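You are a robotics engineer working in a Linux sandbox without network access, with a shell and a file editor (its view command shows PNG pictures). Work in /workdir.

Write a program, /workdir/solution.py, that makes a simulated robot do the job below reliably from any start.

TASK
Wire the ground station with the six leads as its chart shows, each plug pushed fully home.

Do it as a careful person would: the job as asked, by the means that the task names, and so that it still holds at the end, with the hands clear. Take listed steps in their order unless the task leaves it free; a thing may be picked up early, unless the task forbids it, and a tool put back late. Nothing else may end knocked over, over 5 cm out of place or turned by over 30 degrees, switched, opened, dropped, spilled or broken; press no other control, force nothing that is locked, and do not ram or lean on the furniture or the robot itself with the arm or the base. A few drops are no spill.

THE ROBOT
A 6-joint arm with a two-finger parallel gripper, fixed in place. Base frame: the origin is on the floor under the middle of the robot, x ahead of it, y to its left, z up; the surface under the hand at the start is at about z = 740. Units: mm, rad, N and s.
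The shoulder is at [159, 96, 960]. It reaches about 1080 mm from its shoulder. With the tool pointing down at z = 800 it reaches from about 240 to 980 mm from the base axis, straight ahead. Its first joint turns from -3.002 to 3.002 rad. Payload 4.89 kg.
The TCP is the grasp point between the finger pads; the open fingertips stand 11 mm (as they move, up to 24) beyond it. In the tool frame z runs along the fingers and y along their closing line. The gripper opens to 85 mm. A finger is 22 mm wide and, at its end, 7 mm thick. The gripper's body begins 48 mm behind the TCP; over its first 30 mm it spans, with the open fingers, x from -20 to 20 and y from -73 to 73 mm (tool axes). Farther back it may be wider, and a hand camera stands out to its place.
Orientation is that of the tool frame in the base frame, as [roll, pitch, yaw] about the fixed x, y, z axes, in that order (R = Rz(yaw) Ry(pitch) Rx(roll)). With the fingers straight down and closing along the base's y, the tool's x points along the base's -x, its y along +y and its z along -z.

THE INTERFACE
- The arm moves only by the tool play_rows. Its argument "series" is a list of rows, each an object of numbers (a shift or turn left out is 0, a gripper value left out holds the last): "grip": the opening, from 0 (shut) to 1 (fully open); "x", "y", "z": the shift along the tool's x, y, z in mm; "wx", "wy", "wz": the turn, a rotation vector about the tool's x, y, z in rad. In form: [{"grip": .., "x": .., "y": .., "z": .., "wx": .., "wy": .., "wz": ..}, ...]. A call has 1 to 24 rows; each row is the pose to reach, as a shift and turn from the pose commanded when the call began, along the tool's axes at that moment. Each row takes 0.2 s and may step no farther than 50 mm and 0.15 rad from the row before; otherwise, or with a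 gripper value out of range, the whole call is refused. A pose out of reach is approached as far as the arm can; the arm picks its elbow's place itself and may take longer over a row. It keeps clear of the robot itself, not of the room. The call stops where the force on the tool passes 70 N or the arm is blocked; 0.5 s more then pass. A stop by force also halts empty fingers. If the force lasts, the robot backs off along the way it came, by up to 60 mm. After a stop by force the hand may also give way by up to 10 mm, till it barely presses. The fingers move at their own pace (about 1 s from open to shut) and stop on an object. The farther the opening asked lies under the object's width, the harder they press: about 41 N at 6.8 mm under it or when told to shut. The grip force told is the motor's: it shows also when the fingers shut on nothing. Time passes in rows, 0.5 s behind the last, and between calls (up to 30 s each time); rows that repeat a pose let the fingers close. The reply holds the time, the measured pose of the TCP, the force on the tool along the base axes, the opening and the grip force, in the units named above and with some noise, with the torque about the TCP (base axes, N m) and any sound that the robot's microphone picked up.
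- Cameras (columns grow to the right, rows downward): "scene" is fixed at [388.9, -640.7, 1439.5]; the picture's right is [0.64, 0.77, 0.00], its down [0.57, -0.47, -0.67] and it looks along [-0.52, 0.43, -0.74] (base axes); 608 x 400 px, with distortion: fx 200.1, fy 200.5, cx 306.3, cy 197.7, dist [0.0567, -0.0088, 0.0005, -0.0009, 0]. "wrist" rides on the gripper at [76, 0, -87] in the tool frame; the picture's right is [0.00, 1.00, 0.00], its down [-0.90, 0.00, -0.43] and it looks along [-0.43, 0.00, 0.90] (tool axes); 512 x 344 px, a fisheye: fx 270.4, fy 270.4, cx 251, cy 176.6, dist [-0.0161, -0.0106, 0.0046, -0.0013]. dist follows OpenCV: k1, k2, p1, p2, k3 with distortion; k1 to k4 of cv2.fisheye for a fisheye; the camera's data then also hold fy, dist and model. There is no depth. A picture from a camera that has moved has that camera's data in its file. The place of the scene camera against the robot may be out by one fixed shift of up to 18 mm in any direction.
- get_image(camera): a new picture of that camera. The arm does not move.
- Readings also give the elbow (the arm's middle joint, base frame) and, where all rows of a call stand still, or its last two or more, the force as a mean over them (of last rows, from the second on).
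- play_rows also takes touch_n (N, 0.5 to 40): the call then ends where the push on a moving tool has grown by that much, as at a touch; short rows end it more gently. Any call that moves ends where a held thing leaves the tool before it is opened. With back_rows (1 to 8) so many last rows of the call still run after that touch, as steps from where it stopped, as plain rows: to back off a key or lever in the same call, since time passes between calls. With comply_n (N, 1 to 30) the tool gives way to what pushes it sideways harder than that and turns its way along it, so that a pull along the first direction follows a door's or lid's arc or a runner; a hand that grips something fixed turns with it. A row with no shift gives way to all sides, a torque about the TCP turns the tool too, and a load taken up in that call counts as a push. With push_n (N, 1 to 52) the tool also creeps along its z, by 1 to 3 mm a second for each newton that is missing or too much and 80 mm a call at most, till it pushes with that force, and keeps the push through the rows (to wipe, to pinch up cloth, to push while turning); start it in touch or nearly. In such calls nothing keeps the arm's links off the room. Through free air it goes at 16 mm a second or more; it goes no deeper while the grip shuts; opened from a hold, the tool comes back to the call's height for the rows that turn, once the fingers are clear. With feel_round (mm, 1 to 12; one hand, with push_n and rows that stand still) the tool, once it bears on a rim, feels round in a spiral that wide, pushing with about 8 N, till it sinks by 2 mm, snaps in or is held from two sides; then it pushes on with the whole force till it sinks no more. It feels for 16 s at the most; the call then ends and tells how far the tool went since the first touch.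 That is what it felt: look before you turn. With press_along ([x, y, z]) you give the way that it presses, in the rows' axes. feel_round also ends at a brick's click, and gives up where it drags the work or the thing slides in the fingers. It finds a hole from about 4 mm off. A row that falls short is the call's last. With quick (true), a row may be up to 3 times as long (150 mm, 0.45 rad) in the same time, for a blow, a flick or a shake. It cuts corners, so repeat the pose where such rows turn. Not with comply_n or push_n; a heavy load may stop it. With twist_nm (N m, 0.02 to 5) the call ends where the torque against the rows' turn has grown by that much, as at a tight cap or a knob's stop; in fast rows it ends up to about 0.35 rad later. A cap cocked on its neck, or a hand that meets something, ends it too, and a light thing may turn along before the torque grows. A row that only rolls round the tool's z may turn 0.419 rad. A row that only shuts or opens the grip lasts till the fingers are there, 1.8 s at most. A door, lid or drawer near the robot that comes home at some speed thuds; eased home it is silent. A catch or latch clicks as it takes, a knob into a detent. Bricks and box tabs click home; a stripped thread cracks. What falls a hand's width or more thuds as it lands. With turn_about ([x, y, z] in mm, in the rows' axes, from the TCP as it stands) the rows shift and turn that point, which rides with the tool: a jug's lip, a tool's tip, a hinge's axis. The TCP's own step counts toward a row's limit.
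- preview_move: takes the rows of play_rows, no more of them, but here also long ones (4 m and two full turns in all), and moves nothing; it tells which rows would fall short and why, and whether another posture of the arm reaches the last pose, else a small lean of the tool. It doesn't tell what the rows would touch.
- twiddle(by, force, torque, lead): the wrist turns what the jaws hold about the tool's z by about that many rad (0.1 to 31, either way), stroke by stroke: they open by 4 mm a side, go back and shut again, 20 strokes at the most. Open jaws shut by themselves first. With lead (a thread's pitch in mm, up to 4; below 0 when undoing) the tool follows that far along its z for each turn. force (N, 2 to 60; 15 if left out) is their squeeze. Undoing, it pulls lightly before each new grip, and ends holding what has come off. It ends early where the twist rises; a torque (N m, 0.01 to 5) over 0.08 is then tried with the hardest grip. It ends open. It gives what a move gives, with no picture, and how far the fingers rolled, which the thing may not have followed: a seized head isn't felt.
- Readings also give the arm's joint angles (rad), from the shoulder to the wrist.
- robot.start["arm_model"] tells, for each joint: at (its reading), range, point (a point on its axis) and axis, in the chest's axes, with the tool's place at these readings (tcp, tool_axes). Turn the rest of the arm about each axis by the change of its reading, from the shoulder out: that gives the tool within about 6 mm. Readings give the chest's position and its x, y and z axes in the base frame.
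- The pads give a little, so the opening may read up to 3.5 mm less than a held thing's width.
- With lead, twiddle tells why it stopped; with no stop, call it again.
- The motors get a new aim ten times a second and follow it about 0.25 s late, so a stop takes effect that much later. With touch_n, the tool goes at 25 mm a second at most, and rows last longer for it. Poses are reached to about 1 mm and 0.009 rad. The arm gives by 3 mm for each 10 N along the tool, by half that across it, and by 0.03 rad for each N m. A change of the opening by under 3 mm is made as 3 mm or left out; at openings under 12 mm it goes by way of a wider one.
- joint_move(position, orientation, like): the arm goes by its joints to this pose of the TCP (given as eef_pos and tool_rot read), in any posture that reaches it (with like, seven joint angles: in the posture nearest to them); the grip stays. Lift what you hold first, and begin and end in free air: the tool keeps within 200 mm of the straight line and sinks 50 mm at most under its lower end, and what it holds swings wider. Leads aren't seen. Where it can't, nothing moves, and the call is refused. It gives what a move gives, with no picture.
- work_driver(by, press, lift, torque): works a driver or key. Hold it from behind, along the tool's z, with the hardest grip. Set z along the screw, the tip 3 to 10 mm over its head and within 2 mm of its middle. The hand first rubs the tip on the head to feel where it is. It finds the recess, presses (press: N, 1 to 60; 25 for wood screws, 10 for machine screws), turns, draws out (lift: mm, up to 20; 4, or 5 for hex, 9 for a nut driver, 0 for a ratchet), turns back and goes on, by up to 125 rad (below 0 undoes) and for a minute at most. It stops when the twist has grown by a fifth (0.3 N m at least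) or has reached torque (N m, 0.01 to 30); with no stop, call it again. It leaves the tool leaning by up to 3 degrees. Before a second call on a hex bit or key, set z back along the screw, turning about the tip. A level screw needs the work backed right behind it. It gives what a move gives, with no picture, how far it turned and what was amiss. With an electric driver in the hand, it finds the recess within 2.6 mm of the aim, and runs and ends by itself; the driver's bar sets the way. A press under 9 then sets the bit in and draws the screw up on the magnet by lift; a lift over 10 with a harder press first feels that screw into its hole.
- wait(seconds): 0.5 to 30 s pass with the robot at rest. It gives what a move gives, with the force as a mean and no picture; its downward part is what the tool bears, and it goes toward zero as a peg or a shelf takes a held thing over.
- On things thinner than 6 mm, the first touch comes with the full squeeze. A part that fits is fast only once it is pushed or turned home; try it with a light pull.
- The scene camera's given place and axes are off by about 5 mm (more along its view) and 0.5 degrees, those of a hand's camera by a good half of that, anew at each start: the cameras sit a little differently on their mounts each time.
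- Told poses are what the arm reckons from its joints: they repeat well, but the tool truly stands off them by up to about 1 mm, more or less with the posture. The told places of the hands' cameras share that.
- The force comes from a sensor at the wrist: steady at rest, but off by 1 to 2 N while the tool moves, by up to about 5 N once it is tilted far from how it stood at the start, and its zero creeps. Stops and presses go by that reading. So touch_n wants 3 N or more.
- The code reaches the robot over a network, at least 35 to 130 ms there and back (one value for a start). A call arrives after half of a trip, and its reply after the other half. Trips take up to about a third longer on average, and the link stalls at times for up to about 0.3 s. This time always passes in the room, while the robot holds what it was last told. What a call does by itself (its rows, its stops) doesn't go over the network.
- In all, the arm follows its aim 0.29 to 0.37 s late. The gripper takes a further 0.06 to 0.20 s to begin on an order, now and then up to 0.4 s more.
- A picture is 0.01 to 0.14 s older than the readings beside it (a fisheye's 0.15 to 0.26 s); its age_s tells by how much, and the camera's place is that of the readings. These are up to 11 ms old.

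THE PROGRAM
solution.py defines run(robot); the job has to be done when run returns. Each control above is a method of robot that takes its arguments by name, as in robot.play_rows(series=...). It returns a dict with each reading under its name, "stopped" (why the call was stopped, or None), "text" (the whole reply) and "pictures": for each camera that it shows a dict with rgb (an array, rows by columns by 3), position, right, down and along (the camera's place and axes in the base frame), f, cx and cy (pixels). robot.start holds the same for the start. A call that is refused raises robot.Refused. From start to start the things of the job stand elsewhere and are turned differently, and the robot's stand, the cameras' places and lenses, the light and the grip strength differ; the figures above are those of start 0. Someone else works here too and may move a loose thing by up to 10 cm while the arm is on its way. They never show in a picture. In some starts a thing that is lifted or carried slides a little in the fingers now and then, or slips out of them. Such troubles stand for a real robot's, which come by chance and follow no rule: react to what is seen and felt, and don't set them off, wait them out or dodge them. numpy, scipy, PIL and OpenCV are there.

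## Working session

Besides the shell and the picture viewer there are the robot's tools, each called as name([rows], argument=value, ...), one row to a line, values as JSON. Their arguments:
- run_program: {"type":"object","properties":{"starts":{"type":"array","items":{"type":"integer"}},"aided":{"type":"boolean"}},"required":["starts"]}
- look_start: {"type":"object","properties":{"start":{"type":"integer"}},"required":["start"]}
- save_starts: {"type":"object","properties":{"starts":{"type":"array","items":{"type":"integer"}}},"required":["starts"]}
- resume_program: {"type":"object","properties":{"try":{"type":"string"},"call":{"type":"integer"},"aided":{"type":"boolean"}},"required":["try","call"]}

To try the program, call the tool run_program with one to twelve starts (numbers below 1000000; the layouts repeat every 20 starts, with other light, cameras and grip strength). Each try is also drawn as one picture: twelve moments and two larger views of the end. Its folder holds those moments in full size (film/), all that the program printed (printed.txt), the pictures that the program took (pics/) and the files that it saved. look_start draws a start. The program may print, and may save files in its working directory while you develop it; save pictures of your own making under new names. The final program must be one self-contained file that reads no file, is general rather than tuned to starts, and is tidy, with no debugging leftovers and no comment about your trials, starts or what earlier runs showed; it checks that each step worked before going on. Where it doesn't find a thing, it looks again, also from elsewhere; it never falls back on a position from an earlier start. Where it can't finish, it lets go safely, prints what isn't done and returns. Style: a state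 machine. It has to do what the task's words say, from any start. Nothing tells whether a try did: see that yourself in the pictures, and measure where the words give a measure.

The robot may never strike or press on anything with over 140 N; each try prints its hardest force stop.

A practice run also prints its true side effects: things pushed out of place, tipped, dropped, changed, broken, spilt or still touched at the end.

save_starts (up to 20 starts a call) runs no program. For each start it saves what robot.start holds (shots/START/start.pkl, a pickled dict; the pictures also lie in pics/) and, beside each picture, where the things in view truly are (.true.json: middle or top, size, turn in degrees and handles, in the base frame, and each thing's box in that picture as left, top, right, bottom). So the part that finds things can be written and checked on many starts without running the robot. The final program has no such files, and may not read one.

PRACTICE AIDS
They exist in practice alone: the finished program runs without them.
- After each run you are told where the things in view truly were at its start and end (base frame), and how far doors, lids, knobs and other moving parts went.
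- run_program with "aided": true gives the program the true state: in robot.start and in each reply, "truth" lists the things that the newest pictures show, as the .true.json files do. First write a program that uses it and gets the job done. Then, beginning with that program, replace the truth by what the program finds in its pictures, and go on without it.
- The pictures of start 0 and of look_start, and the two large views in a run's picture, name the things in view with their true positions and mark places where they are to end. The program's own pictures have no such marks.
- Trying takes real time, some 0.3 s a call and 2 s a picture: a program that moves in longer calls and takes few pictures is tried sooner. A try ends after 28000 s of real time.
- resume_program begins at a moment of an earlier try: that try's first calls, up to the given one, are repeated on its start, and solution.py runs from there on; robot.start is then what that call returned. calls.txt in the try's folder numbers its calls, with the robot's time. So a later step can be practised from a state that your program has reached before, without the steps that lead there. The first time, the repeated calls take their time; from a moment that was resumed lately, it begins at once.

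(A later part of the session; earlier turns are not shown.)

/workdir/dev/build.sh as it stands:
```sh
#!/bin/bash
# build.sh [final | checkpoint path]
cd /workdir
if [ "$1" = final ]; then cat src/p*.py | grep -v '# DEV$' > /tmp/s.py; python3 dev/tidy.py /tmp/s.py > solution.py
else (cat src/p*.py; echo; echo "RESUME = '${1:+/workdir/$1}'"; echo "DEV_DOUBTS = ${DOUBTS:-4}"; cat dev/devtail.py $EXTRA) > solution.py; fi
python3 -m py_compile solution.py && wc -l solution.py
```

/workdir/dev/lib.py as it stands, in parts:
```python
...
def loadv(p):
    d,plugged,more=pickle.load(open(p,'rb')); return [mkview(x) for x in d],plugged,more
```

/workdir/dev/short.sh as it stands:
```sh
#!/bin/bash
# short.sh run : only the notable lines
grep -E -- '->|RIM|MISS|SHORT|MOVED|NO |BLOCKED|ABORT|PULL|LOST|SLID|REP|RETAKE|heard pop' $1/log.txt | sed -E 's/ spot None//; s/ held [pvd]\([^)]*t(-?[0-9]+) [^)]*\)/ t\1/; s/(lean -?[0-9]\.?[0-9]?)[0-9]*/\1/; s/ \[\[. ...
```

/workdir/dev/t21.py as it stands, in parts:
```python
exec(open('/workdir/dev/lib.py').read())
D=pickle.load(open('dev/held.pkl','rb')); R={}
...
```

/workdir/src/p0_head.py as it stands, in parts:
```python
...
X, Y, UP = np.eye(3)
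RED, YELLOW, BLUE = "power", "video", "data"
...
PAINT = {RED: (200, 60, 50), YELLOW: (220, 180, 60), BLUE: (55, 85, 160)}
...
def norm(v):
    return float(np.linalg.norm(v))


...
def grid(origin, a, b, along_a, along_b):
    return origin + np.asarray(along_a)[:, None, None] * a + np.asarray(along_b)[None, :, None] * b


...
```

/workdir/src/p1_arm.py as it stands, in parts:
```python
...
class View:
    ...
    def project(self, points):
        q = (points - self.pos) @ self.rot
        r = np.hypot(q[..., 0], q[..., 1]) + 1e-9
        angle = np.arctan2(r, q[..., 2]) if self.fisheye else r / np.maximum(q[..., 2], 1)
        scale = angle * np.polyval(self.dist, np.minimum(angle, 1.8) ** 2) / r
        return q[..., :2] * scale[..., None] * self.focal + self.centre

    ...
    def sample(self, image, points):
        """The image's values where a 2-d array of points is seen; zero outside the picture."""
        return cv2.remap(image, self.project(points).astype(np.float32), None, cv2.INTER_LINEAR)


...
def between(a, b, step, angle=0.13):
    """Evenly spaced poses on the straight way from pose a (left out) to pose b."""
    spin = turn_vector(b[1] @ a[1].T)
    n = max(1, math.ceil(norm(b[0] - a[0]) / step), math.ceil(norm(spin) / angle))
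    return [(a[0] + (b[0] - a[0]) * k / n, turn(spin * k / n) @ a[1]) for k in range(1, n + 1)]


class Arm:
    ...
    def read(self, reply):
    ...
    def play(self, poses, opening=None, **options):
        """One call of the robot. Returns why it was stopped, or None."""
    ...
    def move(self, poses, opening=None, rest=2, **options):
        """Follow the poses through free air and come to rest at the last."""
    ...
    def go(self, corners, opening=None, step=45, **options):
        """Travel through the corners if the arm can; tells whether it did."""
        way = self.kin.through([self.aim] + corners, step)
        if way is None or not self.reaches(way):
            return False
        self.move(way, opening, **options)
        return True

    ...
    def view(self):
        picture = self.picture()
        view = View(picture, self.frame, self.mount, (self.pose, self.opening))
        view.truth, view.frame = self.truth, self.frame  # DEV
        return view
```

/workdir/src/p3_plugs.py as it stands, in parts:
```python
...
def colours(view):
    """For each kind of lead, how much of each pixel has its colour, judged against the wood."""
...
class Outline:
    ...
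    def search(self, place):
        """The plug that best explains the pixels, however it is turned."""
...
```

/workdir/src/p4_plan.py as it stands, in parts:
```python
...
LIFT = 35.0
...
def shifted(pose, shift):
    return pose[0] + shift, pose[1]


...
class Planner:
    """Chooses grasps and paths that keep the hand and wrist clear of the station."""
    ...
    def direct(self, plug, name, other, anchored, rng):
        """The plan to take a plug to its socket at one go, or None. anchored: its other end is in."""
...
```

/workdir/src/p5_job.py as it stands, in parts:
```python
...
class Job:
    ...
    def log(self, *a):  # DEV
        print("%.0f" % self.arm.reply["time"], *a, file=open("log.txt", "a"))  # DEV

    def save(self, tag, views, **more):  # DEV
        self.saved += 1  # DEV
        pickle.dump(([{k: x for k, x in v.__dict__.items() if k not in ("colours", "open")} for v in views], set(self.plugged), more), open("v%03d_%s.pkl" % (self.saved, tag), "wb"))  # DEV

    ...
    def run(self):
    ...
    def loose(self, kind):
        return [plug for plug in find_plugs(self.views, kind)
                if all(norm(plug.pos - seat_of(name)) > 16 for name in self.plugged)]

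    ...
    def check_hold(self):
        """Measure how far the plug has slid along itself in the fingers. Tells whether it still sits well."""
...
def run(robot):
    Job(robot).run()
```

View /workdir/view/a.png

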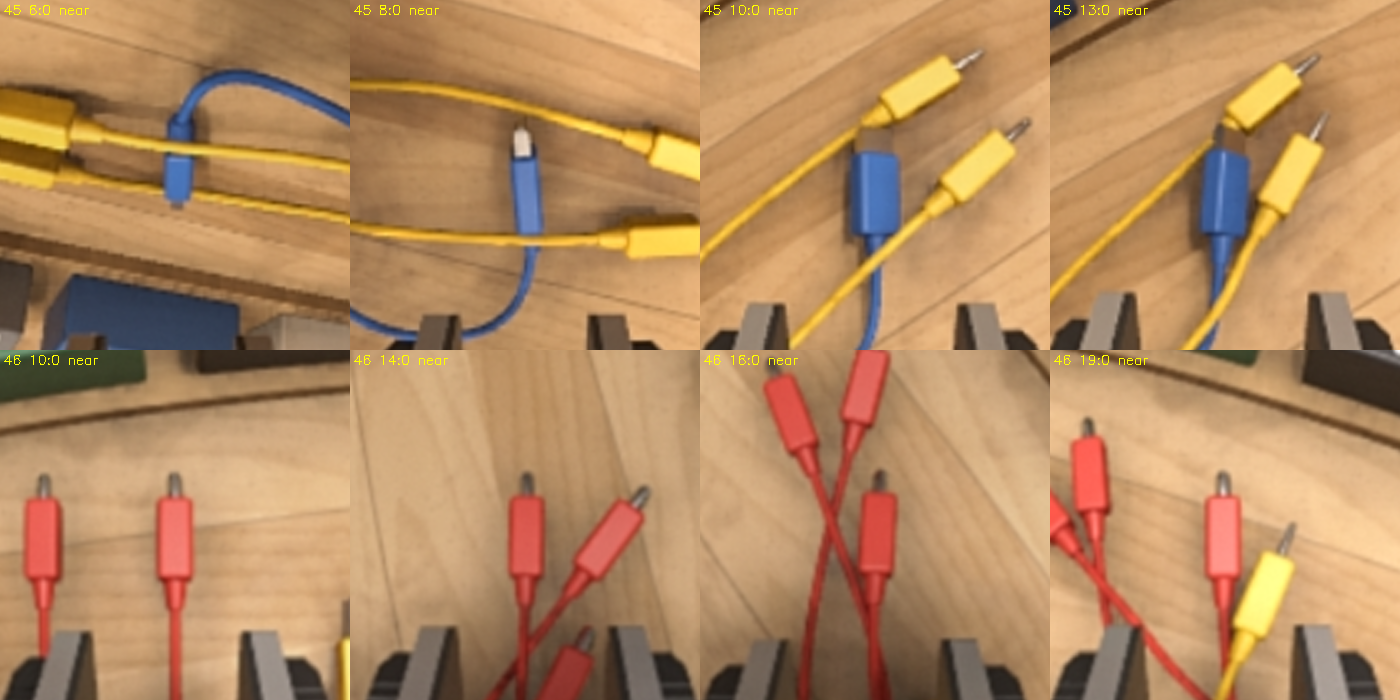

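```bash
cd /workdir && cat > dev/top.py <<'EOF'
# top.py run n ... : top-down mosaic of the table from survey views
exec(open('/workdir/dev/lib.py').read())
ims=[]; cell=float(os.environ.get('CELL',1.15)); Z=float(os.environ.get('Z',3))
for a in sys.argv[1:]:
    if not a[0].isdigit(): run=a; continue
    V,pl,more=loadv(glob.glob(f'{run}/v{int(a):03d}_*.pkl')[0])
    G=grid(UP*Z,X,Y,np.arange(float(os.environ.get('X1',20)),-350,-cell),np.arange(90,-680,-cell)); acc=0; W=1e-12
    for v in V:
        colours(v); w=v.sample(v.open,G)*np.exp(-np.linalg.norm((G-v.pos)[...,:2],axis=-1)/10)
        acc=acc+v.sample(v.rgb.astype(np.float32),G)*w[...,None]; W=W+w*1.0
    im=np.ascontiguousarray((acc/np.maximum(W,1e-30)[...,None]).clip(0,255).astype(np.uint8)[...,::-1]) if 0 else None
    best=np.array([np.where(v.sample(v.open,G)>.99,-np.linalg.norm((G-v.pos)[...,:2],axis=-1),-1e9) for v in V]).argmax(0)
    im=np.ascontiguousarray(np.take_along_axis(np.array([v.sample(v.rgb,G) for v in V]),best[None,...,None],0)[0][...,::-1])
    cv2.putText(im,f'{run[-3:]} {a}',(3,16),0,0.55,(0,255,255),2); ims.append(im)
c=int(os.environ.get('C',2))
while len(ims)%c: ims.append(ims[0]*0)
cv2.imwrite('view/a.png',np.vstack([np.hstack(ims[i:i+c]) for i in range(0,len(ims),c)]))
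EOF
python3 dev/top.py runs/025_start45 1 5 runs/025_start46 9 13 runs/025_start49 1 runs/025_start50 1 runs/025_start51 1 runs/025_start42 1; for s in 49 50 51; do echo "== $s"; dev/short.sh runs/025_start$s 120; done
```

```text
== 49
52 -> MODEM USB d(-126.0 -82.4 4.0 h19 t-0 r0 m0.86) t-36 w 16.0 cost 1.0 q6 2.99 lean 0
129 -> RECORDER USB d(-129.2 -116.9 7.0 h-152 t11 r4 m0.88) t-36 w 16.0 cost 0.0 q6 -0.23 lean 0
169 NO SNAP 5.0
178 RIM 8.7
217 -> MONITOR 12V p(-136.0 -445.6 6.0 h-2 t-0 r0 m0.80) t-36 w 12.0 cost 0.0 q6 2.66 lean 0
304 -> POWER 12V p(-115.5 -568.9 6.0 h-134 t-0 r0 m0.76) t-36 w 12.0 cost 0.0 q6 -1.09 lean 0
373 -> POWER 5V p(-109.2 -321.2 6.0 h10 t-0 r0 m0.80) t-36 w 12.0 cost 0.0 q6 2.72 lean 0
463 -> RECORDER 5V p(-119.5 -364.7 8.7 h-144 t12 r1 m0.77) t-36 w 12.0 cost 0.0 q6 -0.72 lean 0
529 -> RECORDER IN v(-118.6 -212.4 6.0 h16 t-0 r0 m0.85) t-36 w 12.0 cost 0.0 q6 2.83 lean 0
618 -> RECEIVER OUT v(-123.4 -203.4 7.4 h-140 t5 r5 m0.81) t-36 w 12.0 cost 0.0 q6 -0.47 lean 0
662 NO SNAP 4.5
671 RIM 13.6
685 NO SNAP 4.2
713 NO SNAP 4.5
740 NO SNAP 4.8
749 RIM 14.2
764 NO SNAP 5.1
772 RIM 14.4
780 RIM 12.8
788 RIM 14.3
796 RIM 14.3
826 -> RECEIVER OUT v(-155.1 -152.3 6.0 h136 t-0 r0 m0.78) t-36 w 12.0 cost 0.4 q6 0.60 lean 0
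857 MISS 41
877 -> RECEIVER OUT v(-153.6 -152.8 6.0 h137 t-0 r0 m0.78) t-36 w 12.0 cost 0.8 q6 0.54 lean 0
917 RIM 11.8
925 RIM 13.1
940 NO SNAP 4.0
992 -> POWER 9V p(-77.4 -18.7 6.0 h19 t-0 r0 m0.83) t-36 w 12.0 cost 0.8 q6 2.98 lean 0
1078 -> RECEIVER 9V p(-123.5 -206.6 6.0 h112 t-0 r0 m0.81) t-36 w 12.0 cost 0.0 q6 0.86 lean 0
1142 -> MONITOR IN v(-61.7 -478.3 6.0 h-23 t-0 r0 m0.83) t-36 w 12.0 cost 0.4 q6 3.02 lean 0
1230 -> RECORDER OUT v(-116.5 -461.3 8.6 h-150 t11 r6 m0.80) t-36 w 12.0 cost 0.0 q6 -0.77 lean 0
1272 NO SNAP 5.0
1288 NO SNAP 4.8
1303 NO SNAP 4.7
1311 RIM 14.3
1319 RIM 13.3
1328 RIM 14.1
1342 NO SNAP 5.2
1351 RIM 14.0
1360 RIM 14.1
1391 RETAKE RECORDER USB
1407      heard pop [ -20. -173.   92.]
1412      heard pop [-129. -117.   95.]
1413      heard pop [-137. -111.   29.]
1434 PULLED POWER 9V
1434 PULLED RECEIVER 9V
1434 -> RECORDER USB d(-143.8 -117.8 8.0 h-132 t-0 r90 m0.82) spot d(-180.0 -60.0 4.0 h-158 t-0 r0 m0.00) t-10 w 8.0 cos
1478 -> RECORDER USB d(-166.0 -60.2 8.5 h-150 t-3 r67 m0.84) spot d(-180.0 -90.0 4.0 h-158 t-0 r0 m0.00) t-10 w 8.0 cost
1523 -> RECORDER USB d(-165.0 -87.7 8.9 h38 t9 r-71 m0.69) spot d(-180.0 -60.0 4.0 h-158 t-0 r0 m0.00) t-10 w 8.0 cost 8
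1541 MOVED 74 d(-160.2 -83.5 8.9 h38 t9 r-71 m0.77)
1561 -> RECORDER USB d(-164.3 -87.2 8.7 h37 t7 r-71 m0.70) spot d(-180.0 -60.0 4.0 h-158 t-0 r0 m0.00) t-10 w 8.0 cost 9
1580 MOVED 76 d(-159.9 -83.4 8.7 h38 t7 r-71 m0.78)
1600 -> RECORDER USB d(-165.8 -88.5 8.0 h-142 t-0 r90 m0.79) spot d(-180.0 -60.0 4.0 h-158 t-0 r0 m0.00) t-10 w 8.0 cost
1630 ABORT
== 50
49 -> MODEM USB d(-145.8 -120.3 4.0 h-30 t-0 r0 m0.89) t-36 w 16.0 cost 0.7 q6 -2.43 lean 0
104 RIM 9.5
141 -> RECORDER USB d(-115.4 -46.9 7.8 h149 t10 r5 m0.92) t-36 w 16.0 cost 1.5 q6 0.49 lean 0
180 RIM 9.2
187 RIM 9.4
194 RIM 8.9
201 RIM 9.3
239 -> MONITOR 12V p(-154.6 -436.7 6.0 h-22 t-0 r0 m0.84) t-36 w 12.0 cost 0.0 q6 3.02 lean 0
328 -> POWER 12V p(-126.6 -446.6 6.0 h47 t-0 r0 m0.74) t-36 w 12.0 cost 1.8 q6 1.54 lean 0
400 -> POWER 5V p(-79.1 -48.0 6.0 h-20 t-0 r0 m0.86) t-36 w 12.0 cost 0.0 q6 -2.55 lean 0
477 -> RECORDER 5V p(-166.5 -261.2 6.0 h101 t-0 r0 m0.83) t-36 w 12.0 cost 0.0 q6 0.85 lean 0
546 -> RECORDER IN v(-95.3 -206.3 6.0 h-12 t-0 r0 m0.89) t-36 w 12.0 cost 0.0 q6 -2.97 lean 0
628 -> RECEIVER OUT v(-156.6 -189.1 6.0 h-154 t-0 r0 m0.84) t-36 w 12.0 cost 0.0 q6 -0.32 lean 0
673 NO SNAP 5.3
682 RIM 12.3
689 RIM 14.6
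696 RIM 14.4
704 RIM 14.4
710 RIM 14.4
725 NO SNAP 5.6
733 RIM 14.5
740 RIM 14.4
771 -> RECEIVER OUT v(-172.0 -260.6 10.2 h-153 t16 r3 m0.91) t-36 w 12.0 cost 0.4 q6 -0.53 lean 0
816 NO SNAP 5.7
824 RIM 13.9
839 NO SNAP 5.1
847 RIM 14.5
855 RIM 14.3
863 RIM 14.1
878 NO SNAP 5.4
887 RIM 14.2
894 RIM 14.4
926 -> RECEIVER OUT v(-144.8 -95.1 6.0 h134 t-0 r0 m0.80) t-36 w 12.0 cost 0.8 q6 0.58 lean 0
994 -> POWER 9V p(-104.3 -342.1 6.0 h112 t-0 r0 m0.83) t-36 w 12.0 cost 13.3 q6 0.61 lean 0
1073 -> RECEIVER 9V p(-38.7 -476.3 51.4 h-27 t-21 r2 m0.70) t-36 w 12.0 cost 0.8 q6 -2.98 lean 0
1096 MOVED 51 p(-29.4 -480.3 51.4 h-24 t-21 r2 m0.74)
1118 -> RECEIVER 9V p(-40.8 -475.6 51.3 h-28 t-23 r2 m0.71) t-32 w 12.0 cost 1.4 q6 3.01 lean 0
1142 MOVED 53 p(-31.6 -479.2 51.3 h-25 t-23 r2 m0.76)
1167 NO PLAN RECEIVER 9V [] [p(-38.3 -476.5 51.9 h-26 t-20 r-82 m0.69), p(-19.9 -437.6 45.4 h-28 t-29 r12 m0.56)]
1192 NO PLAN RECEIVER 9V [p(1.1 -498.2 52.3 h-26 t-8 r29 m0.66)] [p(1.1 -498.2 52.3 h-26 t-8 r29 m0.66), p(-36.9 -477.1 
1221 NO PLAN RECEIVER 9V [p(1.9 -498.1 52.6 h-26 t-10 r41 m0.71)] [p(1.9 -498.1 52.6 h-26 t-10 r41 m0.71), p(-37.8 -476.
1246 -> RECEIVER 9V p(-38.6 -476.3 51.5 h-26 t-20 r13 m0.66) t-36 w 12.0 cost 2.2 q6 2.99 lean 0
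1270 MOVED 58 p(-30.8 -479.2 51.5 h-25 t-20 r13 m0.74)
1270 ABORT
== 51
49 -> MODEM USB d(-94.9 -60.1 4.0 h3 t-0 r0 m0.92) t-36 w 16.0 cost 0.7 q6 -3.01 lean 0
136 -> RECORDER USB d(-104.0 -56.5 4.0 h129 t-0 r0 m0.89) t-36 w 16.0 cost 0.7 q6 0.78 lean 0
176 RIM 7.8
214 -> MONITOR 12V p(-163.1 -423.9 6.0 h-33 t-0 r0 m0.84) t-36 w 12.0 cost 0.4 q6 -2.95 lean 0
291 -> POWER 12V p(-173.8 -366.6 10.6 h141 t5 r-5 m0.82) t-36 w 12.0 cost 0.3 q6 0.21 lean 0
360 -> POWER 5V p(-105.4 -332.5 6.0 h17 t-0 r0 m0.81) t-36 w 12.0 cost 0.0 q6 2.48 lean 0
450 -> RECORDER 5V p(-123.0 -295.3 11.5 h-149 t17 r22 m0.87) t-36 w 12.0 cost 0.0 q6 -0.64 lean 0
518 -> RECORDER IN v(-169.4 -488.8 6.0 h29 t-0 r0 m0.88) t-36 w 12.0 cost 0.0 q6 1.80 lean 0
572 RIM 13.0
580 RIM 13.8
621 -> RECEIVER OUT v(-119.5 -231.6 8.2 h-129 t6 r6 m0.85) t-36 w 12.0 cost 0.0 q6 -0.76 lean 0
659 RIM 13.6
666 RIM 14.8
673 RIM 13.5
680 RIM 14.8
721 -> POWER 9V p(-72.1 -13.4 6.0 h9 t-0 r0 m0.85) t-36 w 12.0 cost 0.4 q6 -2.98 lean 0
802 -> RECEIVER 9V p(-194.0 -144.1 6.0 h149 t-0 r0 m0.84) t-36 w 12.0 cost 0.0 q6 0.37 lean 0
869 -> MONITOR IN v(-82.4 -235.2 6.0 h59 t-0 r0 m0.83) t-36 w 12.0 cost 14.9 q6 1.78 lean 0
892 SHORT
918 -> MONITOR IN v(-82.6 -235.4 6.0 h59 t-0 r0 m0.78) t-36 w 12.0 cost 15.2 q6 1.69 lean 0
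940 SHORT
963 RETAKE RECORDER USB
980      heard pop [ -22. -172.   93.]
986 RIM 9.6
994 RIM 9.5
1002 RIM 10.2
1011 RIM 10.1
1018 RIM 9.9
1056 -> MONITOR IN v(-68.5 -254.3 6.9 h32 t-9 r-8 m0.85) t-36 w 12.0 cost 15.9 q6 2.36 lean 0
1082 SHORT
1107 -> MONITOR IN v(-81.9 -235.0 6.0 h59 t-0 r0 m0.84) t-36 w 12.0 cost 15.7 q6 1.59 lean 0
1128 SHORT
1153 -> MONITOR IN v(-82.9 -235.2 7.8 h60 t-2 r2 m0.80) t-36 w 12.0 cost 14.5 q6 1.74 lean 0
1177 SHORT
1203 -> MONITOR IN v(-68.3 -254.0 6.9 h32 t-11 r-7 m0.82) t-36 w 12.0 cost 16.4 q6 2.37 lean 0
1227 SHORT
1252 -> MONITOR IN v(-68.4 -254.2 7.1 h32 t-10 r-5 m0.84) t-52 w 12.0 cost 17.0 q6 2.45 lean 0
1280 SHORT
1306 RETAKE RECORDER USB
1322      heard pop [ -23. -172.   92.]
1328 RIM 9.9
1336 RIM 9.8
1344 RIM 10.0
1351 RIM 10.1
1358 RIM 10.2
1396 -> MONITOR IN v(-68.4 -254.2 6.8 h32 t-9 r-8 m0.82) t-36 w 12.0 cost 15.9 q6 2.36 lean 0
1424 SHORT
1448 -> MONITOR IN v(-81.8 -234.9 6.0 h58 t-0 r0 m0.83) t-36 w 12.0 cost 15.5 q6 1.70 lean 0
1472 SHORT
1498 -> MONITOR IN v(-81.9 -235.4 6.0 h58 t-0 r0 m0.79) t-36 w 12.0 cost 15.4 q6 1.79 lean 0
1523 SHORT
1548 -> MONITOR IN v(-83.7 -235.9 8.7 h60 t-5 r12 m0.75) t-36 w 12.0 cost 15.0 q6 1.80 lean 0
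1569 SHORT
1592 -> MONITOR IN v(-81.7 -234.8 6.0 h59 t-0 r0 m0.79) t-32 w 12.0 cost 15.8 q6 1.72 lean 0
1613 SHORT
1638 -> MONITOR IN v(-81.7 -235.0 6.0 h58 t-0 r0 m0.82) t-32 w 12.0 cost 15.3 q6 1.81 lean 0
1664 SHORT
1666 ABORT
```

View /workdir/view/a.png

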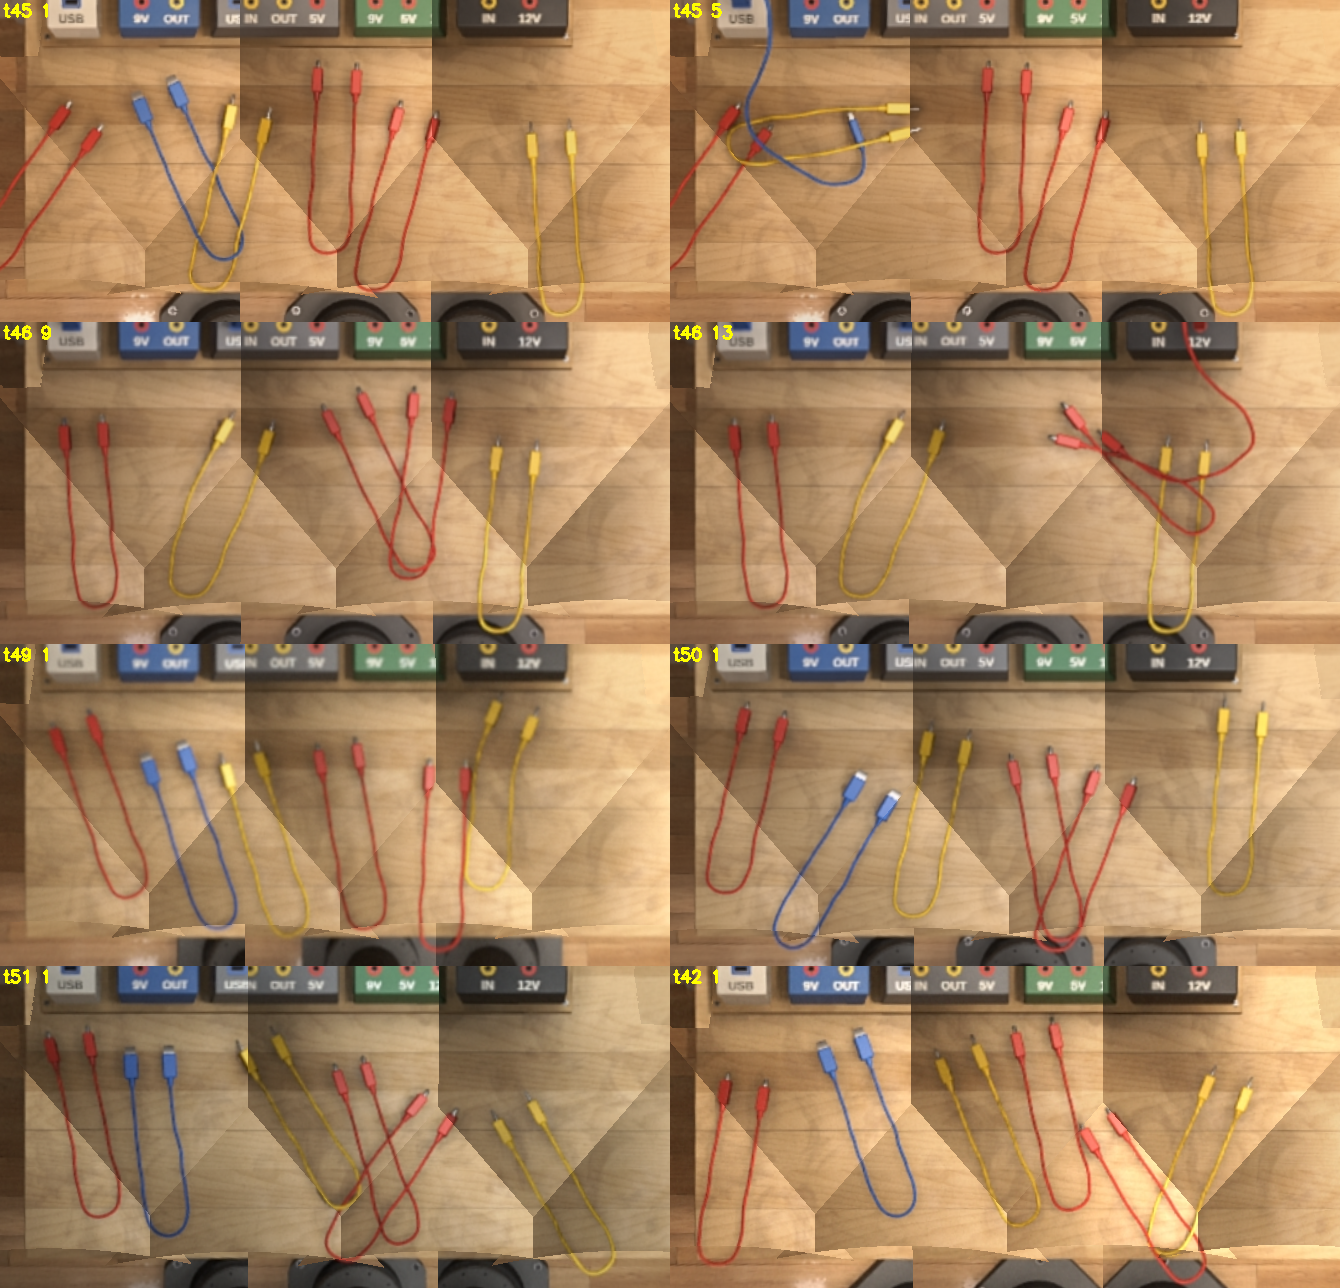

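```bash
cd /workdir && for s in 49 50; do grep -B1 -A1 -E 'push' runs/025_start$s/log.txt | awk '/push/{p=$0} /eased/{print p, "| eased", $3}' | awk 'NF>14' | cut -c1-190 | sed -n '5,17p'; echo; done; grep -h 'slide' runs/025_start49/log.txt | sed -n '17,30p' | awk '{printf "%s:%s ", $1,$6}'; echo; cat runs/025_start*/log.txt | grep -c 'RIM'; cat > dev/t22.py <<'EOF'
import glob,re,numpy as np
for f in sorted(glob.glob('runs/025_*/log.txt')):
    out=[]
    for b in open(f).read().split(' -> ')[1:]:
        k=re.search(r' ([pvd])\(',b)[1]; P=[l for l in b.split('\n') if ' push ' in l]
        if P and 'S' in P[-1]:
            t=re.findall(r'(-?[\d.]+)/(-?\d+)(S?)',P[-1]); i=[x[2] for x in t].index('S')
            out.append('%s%d:%s@%s>%s'%(k,len(P),t[i-1][1],t[i-1][0],re.findall(r'eased (\S+)',b)[-1]))
    print(f[-10:-8],*out)
EOF
python3 dev/t22.py
```

```text
278   push 9.7/1 9.6/5 7.8/6 5.9/8 5.1/12 0.4/9S 0.3/15 0.3/19 0.3/24 [ 1.2 -0.8] [-1.3 -0.7] | eased 0.3
348   push 10.1/-0 8.8/4 7.2/5 6.0/7 5.3/11 0.6/7S 0.4/11 0.4/19 0.4/22 [ 0.4 -0.8] [-1.1 -1.3] | eased 0.4
438   push 9.3/0 9.4/4 7.5/6 6.1/9 5.1/13 0.5/9S 0.5/14 0.5/20 0.5/25 [ 0.6 -1. ] [0.1 0.9] | eased 0.5
502   push 10.0/1 8.4/4 7.2/7 6.0/9 5.2/13 4.3/16 0.6/13S 0.6/18 0.6/23 [ 0.7 -0.7] [0.4 0.1] | eased 0.6
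593   push 15.2/-0 12.7/2 12.0/3 10.0/5 6.8/5 6.3/8 5.2/12 4.4/15 0.5/11S 0.5/17 0.5/23 [ 0.4 -0.9] [-1.1 -0.6] | eased 0.6
660   push 14.8/0 12.6/2 11.2/4 10.0/6 7.0/5 6.5/9 6.1/12 5.6/17 4.6/21 4.5/24 4.5/29 [-1.1 -1.1] [-1.3 -1.2] | eased 4.5
669   push 14.4/0 13.9/3 13.8/8 13.8/12 [-0.2  0. ] [-3.3  1. ] | eased 13.6
684   push 14.8/0 12.6/3 10.7/4 9.4/6 6.5/5 6.0/9 5.5/13 5.0/18 4.5/22 4.2/25 [ 0.7 -1.1] [-0.9 -0.9] | eased 4.2
711   push 14.9/-0 13.7/4 11.2/3 10.1/6 7.2/5 6.6/9 5.8/13 5.6/18 4.7/22 4.4/27 [ 0.7 -0.6] [-1.2 -0.2] | eased 4.5
738   push 14.3/0 12.2/3 10.4/4 9.4/7 6.4/6 6.0/10 5.6/15 5.1/20 4.5/24 4.5/28 [ 0.5 -0.8] [-0.8 -1. ] | eased 4.8
762   push 15.1/0 13.4/3 13.3/7 10.0/5 7.0/4 7.0/8 6.2/14 5.5/18 5.3/22 5.1/27 [ 1.4 -1.3] [-0.9 -0.8] | eased 5.1
938   push 14.3/1 12.9/2 11.0/4 9.1/7 6.2/7 5.8/10 5.4/14 4.9/18 4.2/21 4.0/26 [-0.4 -0.8] [-1. -1.] | eased 4.0
967   push 14.3/-0 12.5/2 11.2/4 9.7/6 6.7/5 5.9/10 5.4/13 5.1/17 4.6/22 0.3/18S 0.4/24 [ 0.4 -0.7] [1.  0.8] | eased 0.3

452   push 9.9/2 9.2/4 7.5/6 6.1/8 5.3/11 4.4/16 0.6/13S 0.5/19 0.5/23 [-0.1 -1.3] [-0.1 -0.4] | eased 0.5
519   push 9.8/-0 9.9/3 7.9/6 7.5/8 5.8/11 5.2/15 0.9/10S 0.9/16 0.9/21 [ 1.  -1.4] [-1.6  0.4] | eased 0.9
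603   push 14.9/0 12.5/2 10.9/4 10.1/6 6.7/5 6.1/8 5.2/12 0.4/8S 0.4/13 0.4/17 0.3/23 [ 0.5 -1.1] [-0.7 -0. ] | eased 0.3
672   push 14.2/0 13.2/3 13.1/8 9.3/6 7.0/6 6.8/10 6.1/13 5.7/17 5.2/22 5.2/27 [-0.5 -1.5] [-1.3 -0.4] | eased 5.3
724   push 14.0/-0 12.3/1 10.6/4 7.1/2 7.0/7 6.8/10 6.4/14 6.0/17 5.6/23 5.5/27 [-0.5  0.3] [-1.1 -0.6] | eased 5.6
814   push 14.7/1 14.1/4 11.0/5 7.7/3 7.6/7 6.6/10 6.4/13 6.1/17 5.8/23 5.8/27 [-0.9 -1.7] [-1.5 -0.5] | eased 5.7
838   push 14.8/0 13.1/1 11.1/3 9.4/6 7.0/4 7.0/8 6.3/13 5.9/17 5.2/21 5.0/25 [ 0.3 -1.4] [-1.6  1.2] | eased 5.1
877   push 14.9/-0 12.3/2 11.1/4 9.6/6 6.9/6 6.7/9 6.4/13 5.7/17 5.4/22 5.4/27 [-1.   0.1] [-0.8 -0.5] | eased 5.4
967   push 14.4/0 13.6/4 13.5/9 10.3/6 7.1/4 6.3/8 5.3/13 4.8/16 4.4/20 0.7/16S 0.7/22 [ 0.2 -1.6] [-1.8 -0.8] | eased 0.6
1047   push 10.3/0 8.6/3 7.6/6 6.9/9 5.2/12 4.5/15 1.3/14S 0.8/18 0.6/23 [-0.4 -1.2] [-0.2 -0.9] | eased 0.7

647:-0.25 664:0.5 688:-0.5 715:0.25 742:0.0 766:-0.25 903:-1.25 910:-1.5 942:-0.5 1020:2.0 1041:0.0 1100:2.0 1106:-1.75 1173:1.75 
142
40 d1:14@4.4>-0.2 d7:13@5.4>0.7 p1:12@5.1>0.7 p1:16@4.4>0.1 p1:17@4.4>0.4 p1:13@4.8>0.3 v1:13@4.9>0.5 v1:17@4.6>0.7 p1:12@5.4>0.7 p1:15@4.5>0.2 v1:12@5.1>0.5 v3:14@5.2>0.5
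41 d2:16@4.5>0.5 d1:16@5.0>1.1 p1:12@5.6>1.2 p2:14@5.5>1.1 p1:16@4.8>1.0 p1:16@4.8>1.0 v2:12@5.7>1.2 v2:12@5.7>1.3 p1:15@5.2>1.1 p2:15@5.4>1.3 v4:17@5.0>1.3 v1:15@5.1>1.0
42 d1:15@4.7>0.7 d1:16@4.2>0.2 p1:15@4.4>0.4 p1:15@4.9>0.5 p1:13@5.3>0.6 p1:13@4.9>0.2 v1:14@4.7>0.6 v1:13@5.7>1.0 p2:12@4.9>0.3 p2:16@4.7>0.6 v1:15@5.1>0.8 v1:15@4.8>0.6
43 d7:14@4.3>-0.1 d1:15@4.4>0.1 p1:15@4.3>0.2 p1:15@4.7>0.4 p1:14@4.7>0.2 p1:16@4.5>0.7 v1:12@5.0>0.4 v1:15@4.6>0.5 p1:14@4.6>0.3 p1:14@4.8>0.4 v1:12@4.7>-0.0 v1:12@5.7>0.9
44 d1:15@4.4>0.1 d1:14@4.7>0.3 p1:16@4.4>0.6 p1:15@3.9>-0.2 p1:12@5.1>0.2 p1:12@5.1>0.4 v1:22@4.3>0.2 v1:15@3.8>0.0 p1:12@5.0>0.4 p3:14@4.3>-0.1 v1:13@5.0>0.5 v5:16@4.0>0.0
45 d1:13@4.8>0.1
46 d1:14@4.8>0.3 d2:13@4.5>0.2 p1:14@4.8>0.1
47 d2:14@4.9>0.4 d3:13@5.2>1.0 p1:14@4.8>0.3 p1:14@4.3>0.1 p1:14@4.9>0.5 p1:15@4.8>0.8 v1:16@4.9>0.8 v2:14@5.1>0.7 p1:16@4.5>0.6 p1:14@4.8>0.6 v1:15@4.6>0.5 v1:21@4.6>0.7
48 d1:15@4.7>0.5 d1:16@4.7>0.8 p1:16@5.0>0.8 p1:16@4.3>0.3 p1:14@5.1>0.6 p1:13@4.9>0.6 v3:12@5.3>0.7 v3:17@4.3>0.7 p1:13@5.0>0.5 p1:15@4.8>0.6 v1:13@5.2>0.5 v1:13@5.5>1.0
49 d1:14@4.7>-0.0 d3:19@4.3>0.1 p1:12@5.1>0.3 p1:11@5.3>0.4 p1:13@5.1>0.5 p1:16@4.3>0.6 v1:15@4.4>0.6 v4:22@4.6>0.3 p1:12@5.0>0.1 p1:15@4.7>0.4 v1:13@5.1>0.7
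50 d2:15@4.5>0.4 d5:15@4.5>0.2 p1:16@4.6>0.5 p1:15@4.3>0.2 p1:16@4.4>0.5 p1:15@5.2>0.9 v1:12@5.2>0.3 v1:20@4.4>0.6 p1:15@4.5>0.7
51 d1:15@4.7>0.2 d2:13@5.4>1.2 p1:17@4.4>0.7 p1:14@4.5>0.4 p1:13@5.3>0.6 p1:15@4.6>0.6 v3:15@4.5>0.7 v5:16@5.0>0.9 p1:17@4.9>1.1 p1:17@4.7>0.4 v6:15@4.4>0.6 v6:17@4.7>0.7
```

```bash
cd /workdir && cat > dev/zoom.py <<'EOF'
# zoom.py run:n:x:y ... : rectified crops from the two nearest survey views
exec(open('/workdir/dev/lib.py').read())
ims=[]; H=float(os.environ.get('H',70)); cell=2*H/330
for a in sys.argv[1:]:
    run,n,x,y=a.split(':'); V,pl,more=loadv(glob.glob(f'runs/{run}/v{int(n):03d}_*.pkl')[0]); c=np.array([float(x),float(y),2])
    V.sort(key=lambda v:norm(v.pos-c)); s=np.arange(H,-H,-cell)[:330]
    for v in V[:int(os.environ.get('K',1))]:
        G=grid(c,X,Y,s,s); im=cv2.remap(v.rgb,v.project(G).astype(np.float32),None,cv2.INTER_CUBIC)[...,::-1].copy()
        cv2.putText(im,a[-16:],(3,16),0,0.45,(0,255,255),1); ims.append(im)
c=int(os.environ.get('C',4))
while len(ims)%c: ims.append(ims[0]*0)
cv2.imwrite('view/a.png',np.vstack([np.hstack(ims[i:i+c]) for i in range(0,len(ims),c)]))
EOF
python3 dev/zoom.py 025_start45:1:-230:-160 025_start46:9:-220:-370 025_start50:1:-260:-370 025_start51:1:-240:-350 025_start42:1:-270:-480 025_start41:1:-240:-330 025_start44:1:-240:-330 025_start47:1:-240:-280
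```

```text
(no output)
```

View /workdir/view/a.png

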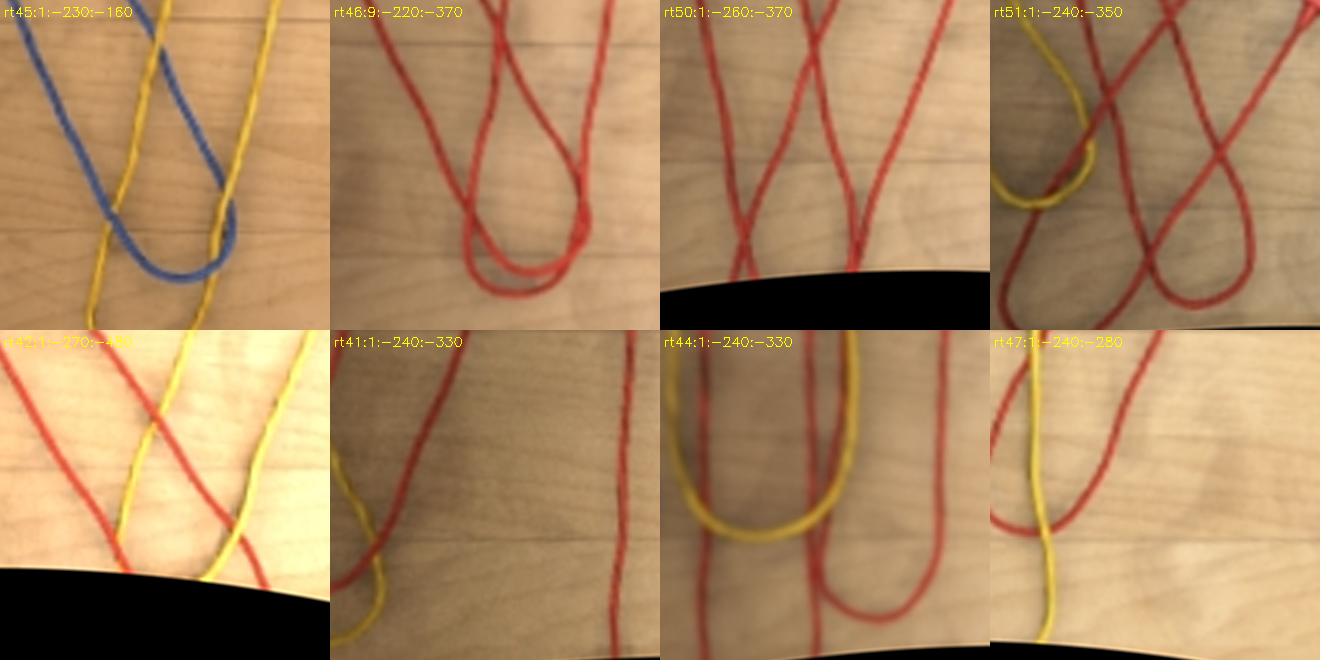

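```bash
cd /workdir && CELL=1.6 C=3 python3 dev/top.py runs/025_start40 1 runs/025_start41 1 runs/025_start43 1 runs/025_start44 1 runs/025_start47 1 runs/025_start48 1 runs/021_start36 1 runs/025_start50 $(ls runs/025_start50/v*survey* | sed -n '4p;13p' | sed -E 's/.*v0*([0-9]+)_.*/\1/'); ls runs/025_start45/film
```

```text
00_0s.png
01_25s.png
02_51s.png
03_74s.png
04_98s.png
05_126s.png
06_165s.png
07_205s.png
08_250s.png
09_300s.png
10_372s.png
11_443s.png
```

View /workdir/view/a.png

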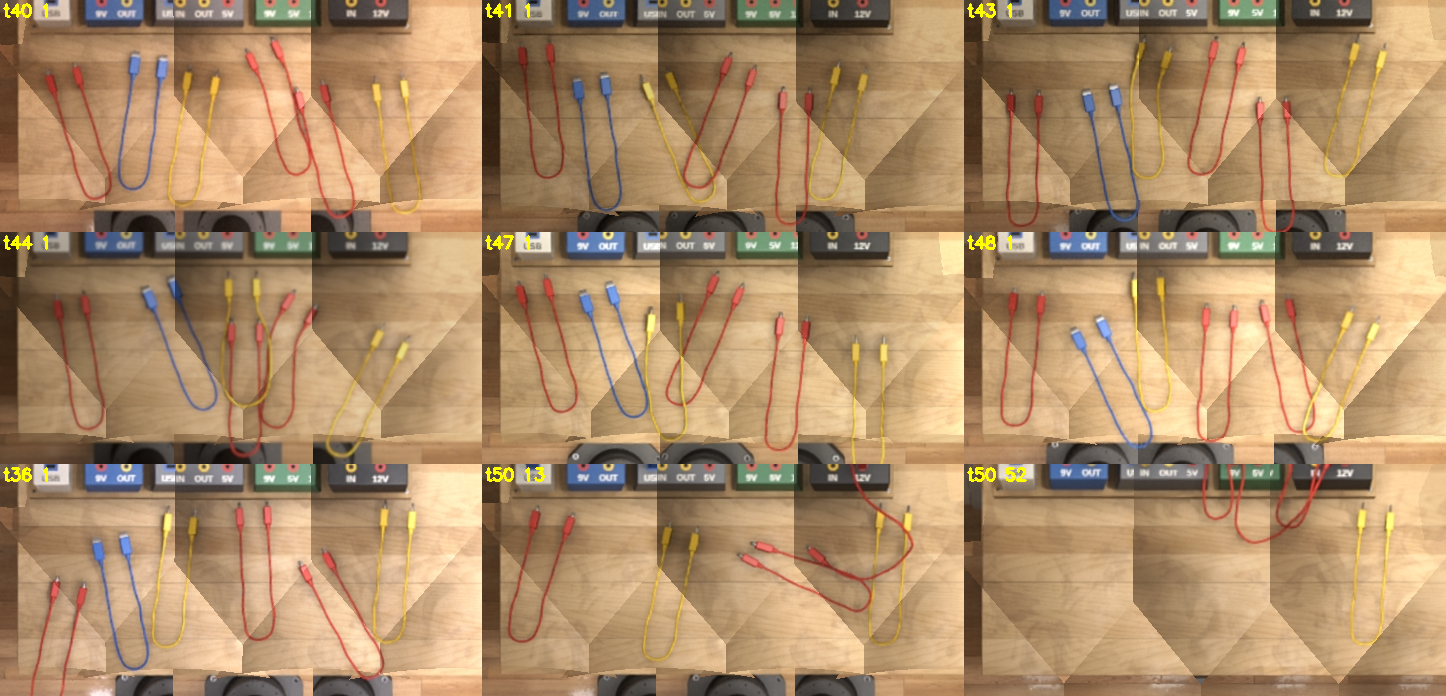

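```bash
cd /workdir && cp -r src old/src_v2b && cat > /tmp/x.py <<'EOF'

PICKS = {630.0: [(RED, -83, -427)], 692.0: [(BLUE, -106, -73)], 641.0: [(RED, -155, -437)], 623.0: [(RED, -163, -424)], 718.0: [(RED, -180, -410)], 477.0: [(RED, -140, -300)]}
class Exp(Job):
    def inspect(self):
        if getattr(self, "done", 0):
            return None
        self.done = 1
        arm = self.arm
        T = self.robot.start["truth"]; T = T["things"] if isinstance(T, dict) else T
        key = min(PICKS, key=lambda k: min(abs(t["centre"][0] - k) for t in T[:40] if t["name"] == "power lead" and t["centre"][1] > -250))
        kind, x, y = PICKS[key][0]
        self.log(key)
        every = {k: self.loose(k) for k in PAINT}
        self.plug = min(every[kind], key=lambda p: norm(p.pos[:2] - (x, y)))
        self.socket, self.other = ("MODEM USB", "RECORDER USB") if kind == BLUE else ("MONITOR 12V", "POWER 12V")
        self.planner = Planner(arm, self.plugged, self.views, sum(every.values(), []))
        self.plan = self.planner.direct(self.plug, self.socket, self.other, False, lambda: 0)
        return self.approach

    def shot(self, tag):
        r = self.robot.get_image(camera="scene")
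        T = r["truth"]; T = T["things"] if isinstance(T, dict) else T
        out = []
        for t in T:
            if "plug" in t["name"]:
                c = (np.array(t["centre"]) - self.arm.frame[0]) @ self.arm.frame[1]
                if c[2] > 14: out.append("%s(%.0f %.0f %.0f)" % (t["name"][0], *c))
        self.save("hang", [self.arm.view()])
        self.log(tag, self.arm.pose[0].round(), *out)

    def carry(self):
        arm, plan = self.arm, self.plan
        arm.move(between(arm.aim, shifted(arm.aim, UP * LIFT), 9), rest=1)
        top = plan.corners[1]
        for dz in (-100, 0, 80, 160, 240):
            if arm.go([shifted(top, UP * dz)], step=25):
                arm.move([arm.aim], rest=6)
                self.shot("up")
        for k in range(2):
            a = arm.aim
            arm.play([shifted(a, UP * (-45 if i % 2 == 0 else 0)) for i in range(8)] + [a] * 6)
            self.shot("shake")
        arm.go([shifted(plan.corners[2], UP * 240)], step=25)
        self.shot("over")
        arm.go(plan.corners[2:], step=25)
        return self.insert if self.check_hold() else None

def run(robot):
    Exp(robot).run()
EOF
EXTRA=/tmp/x.py dev/build.sh
```

```text
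1488 solution.py
```

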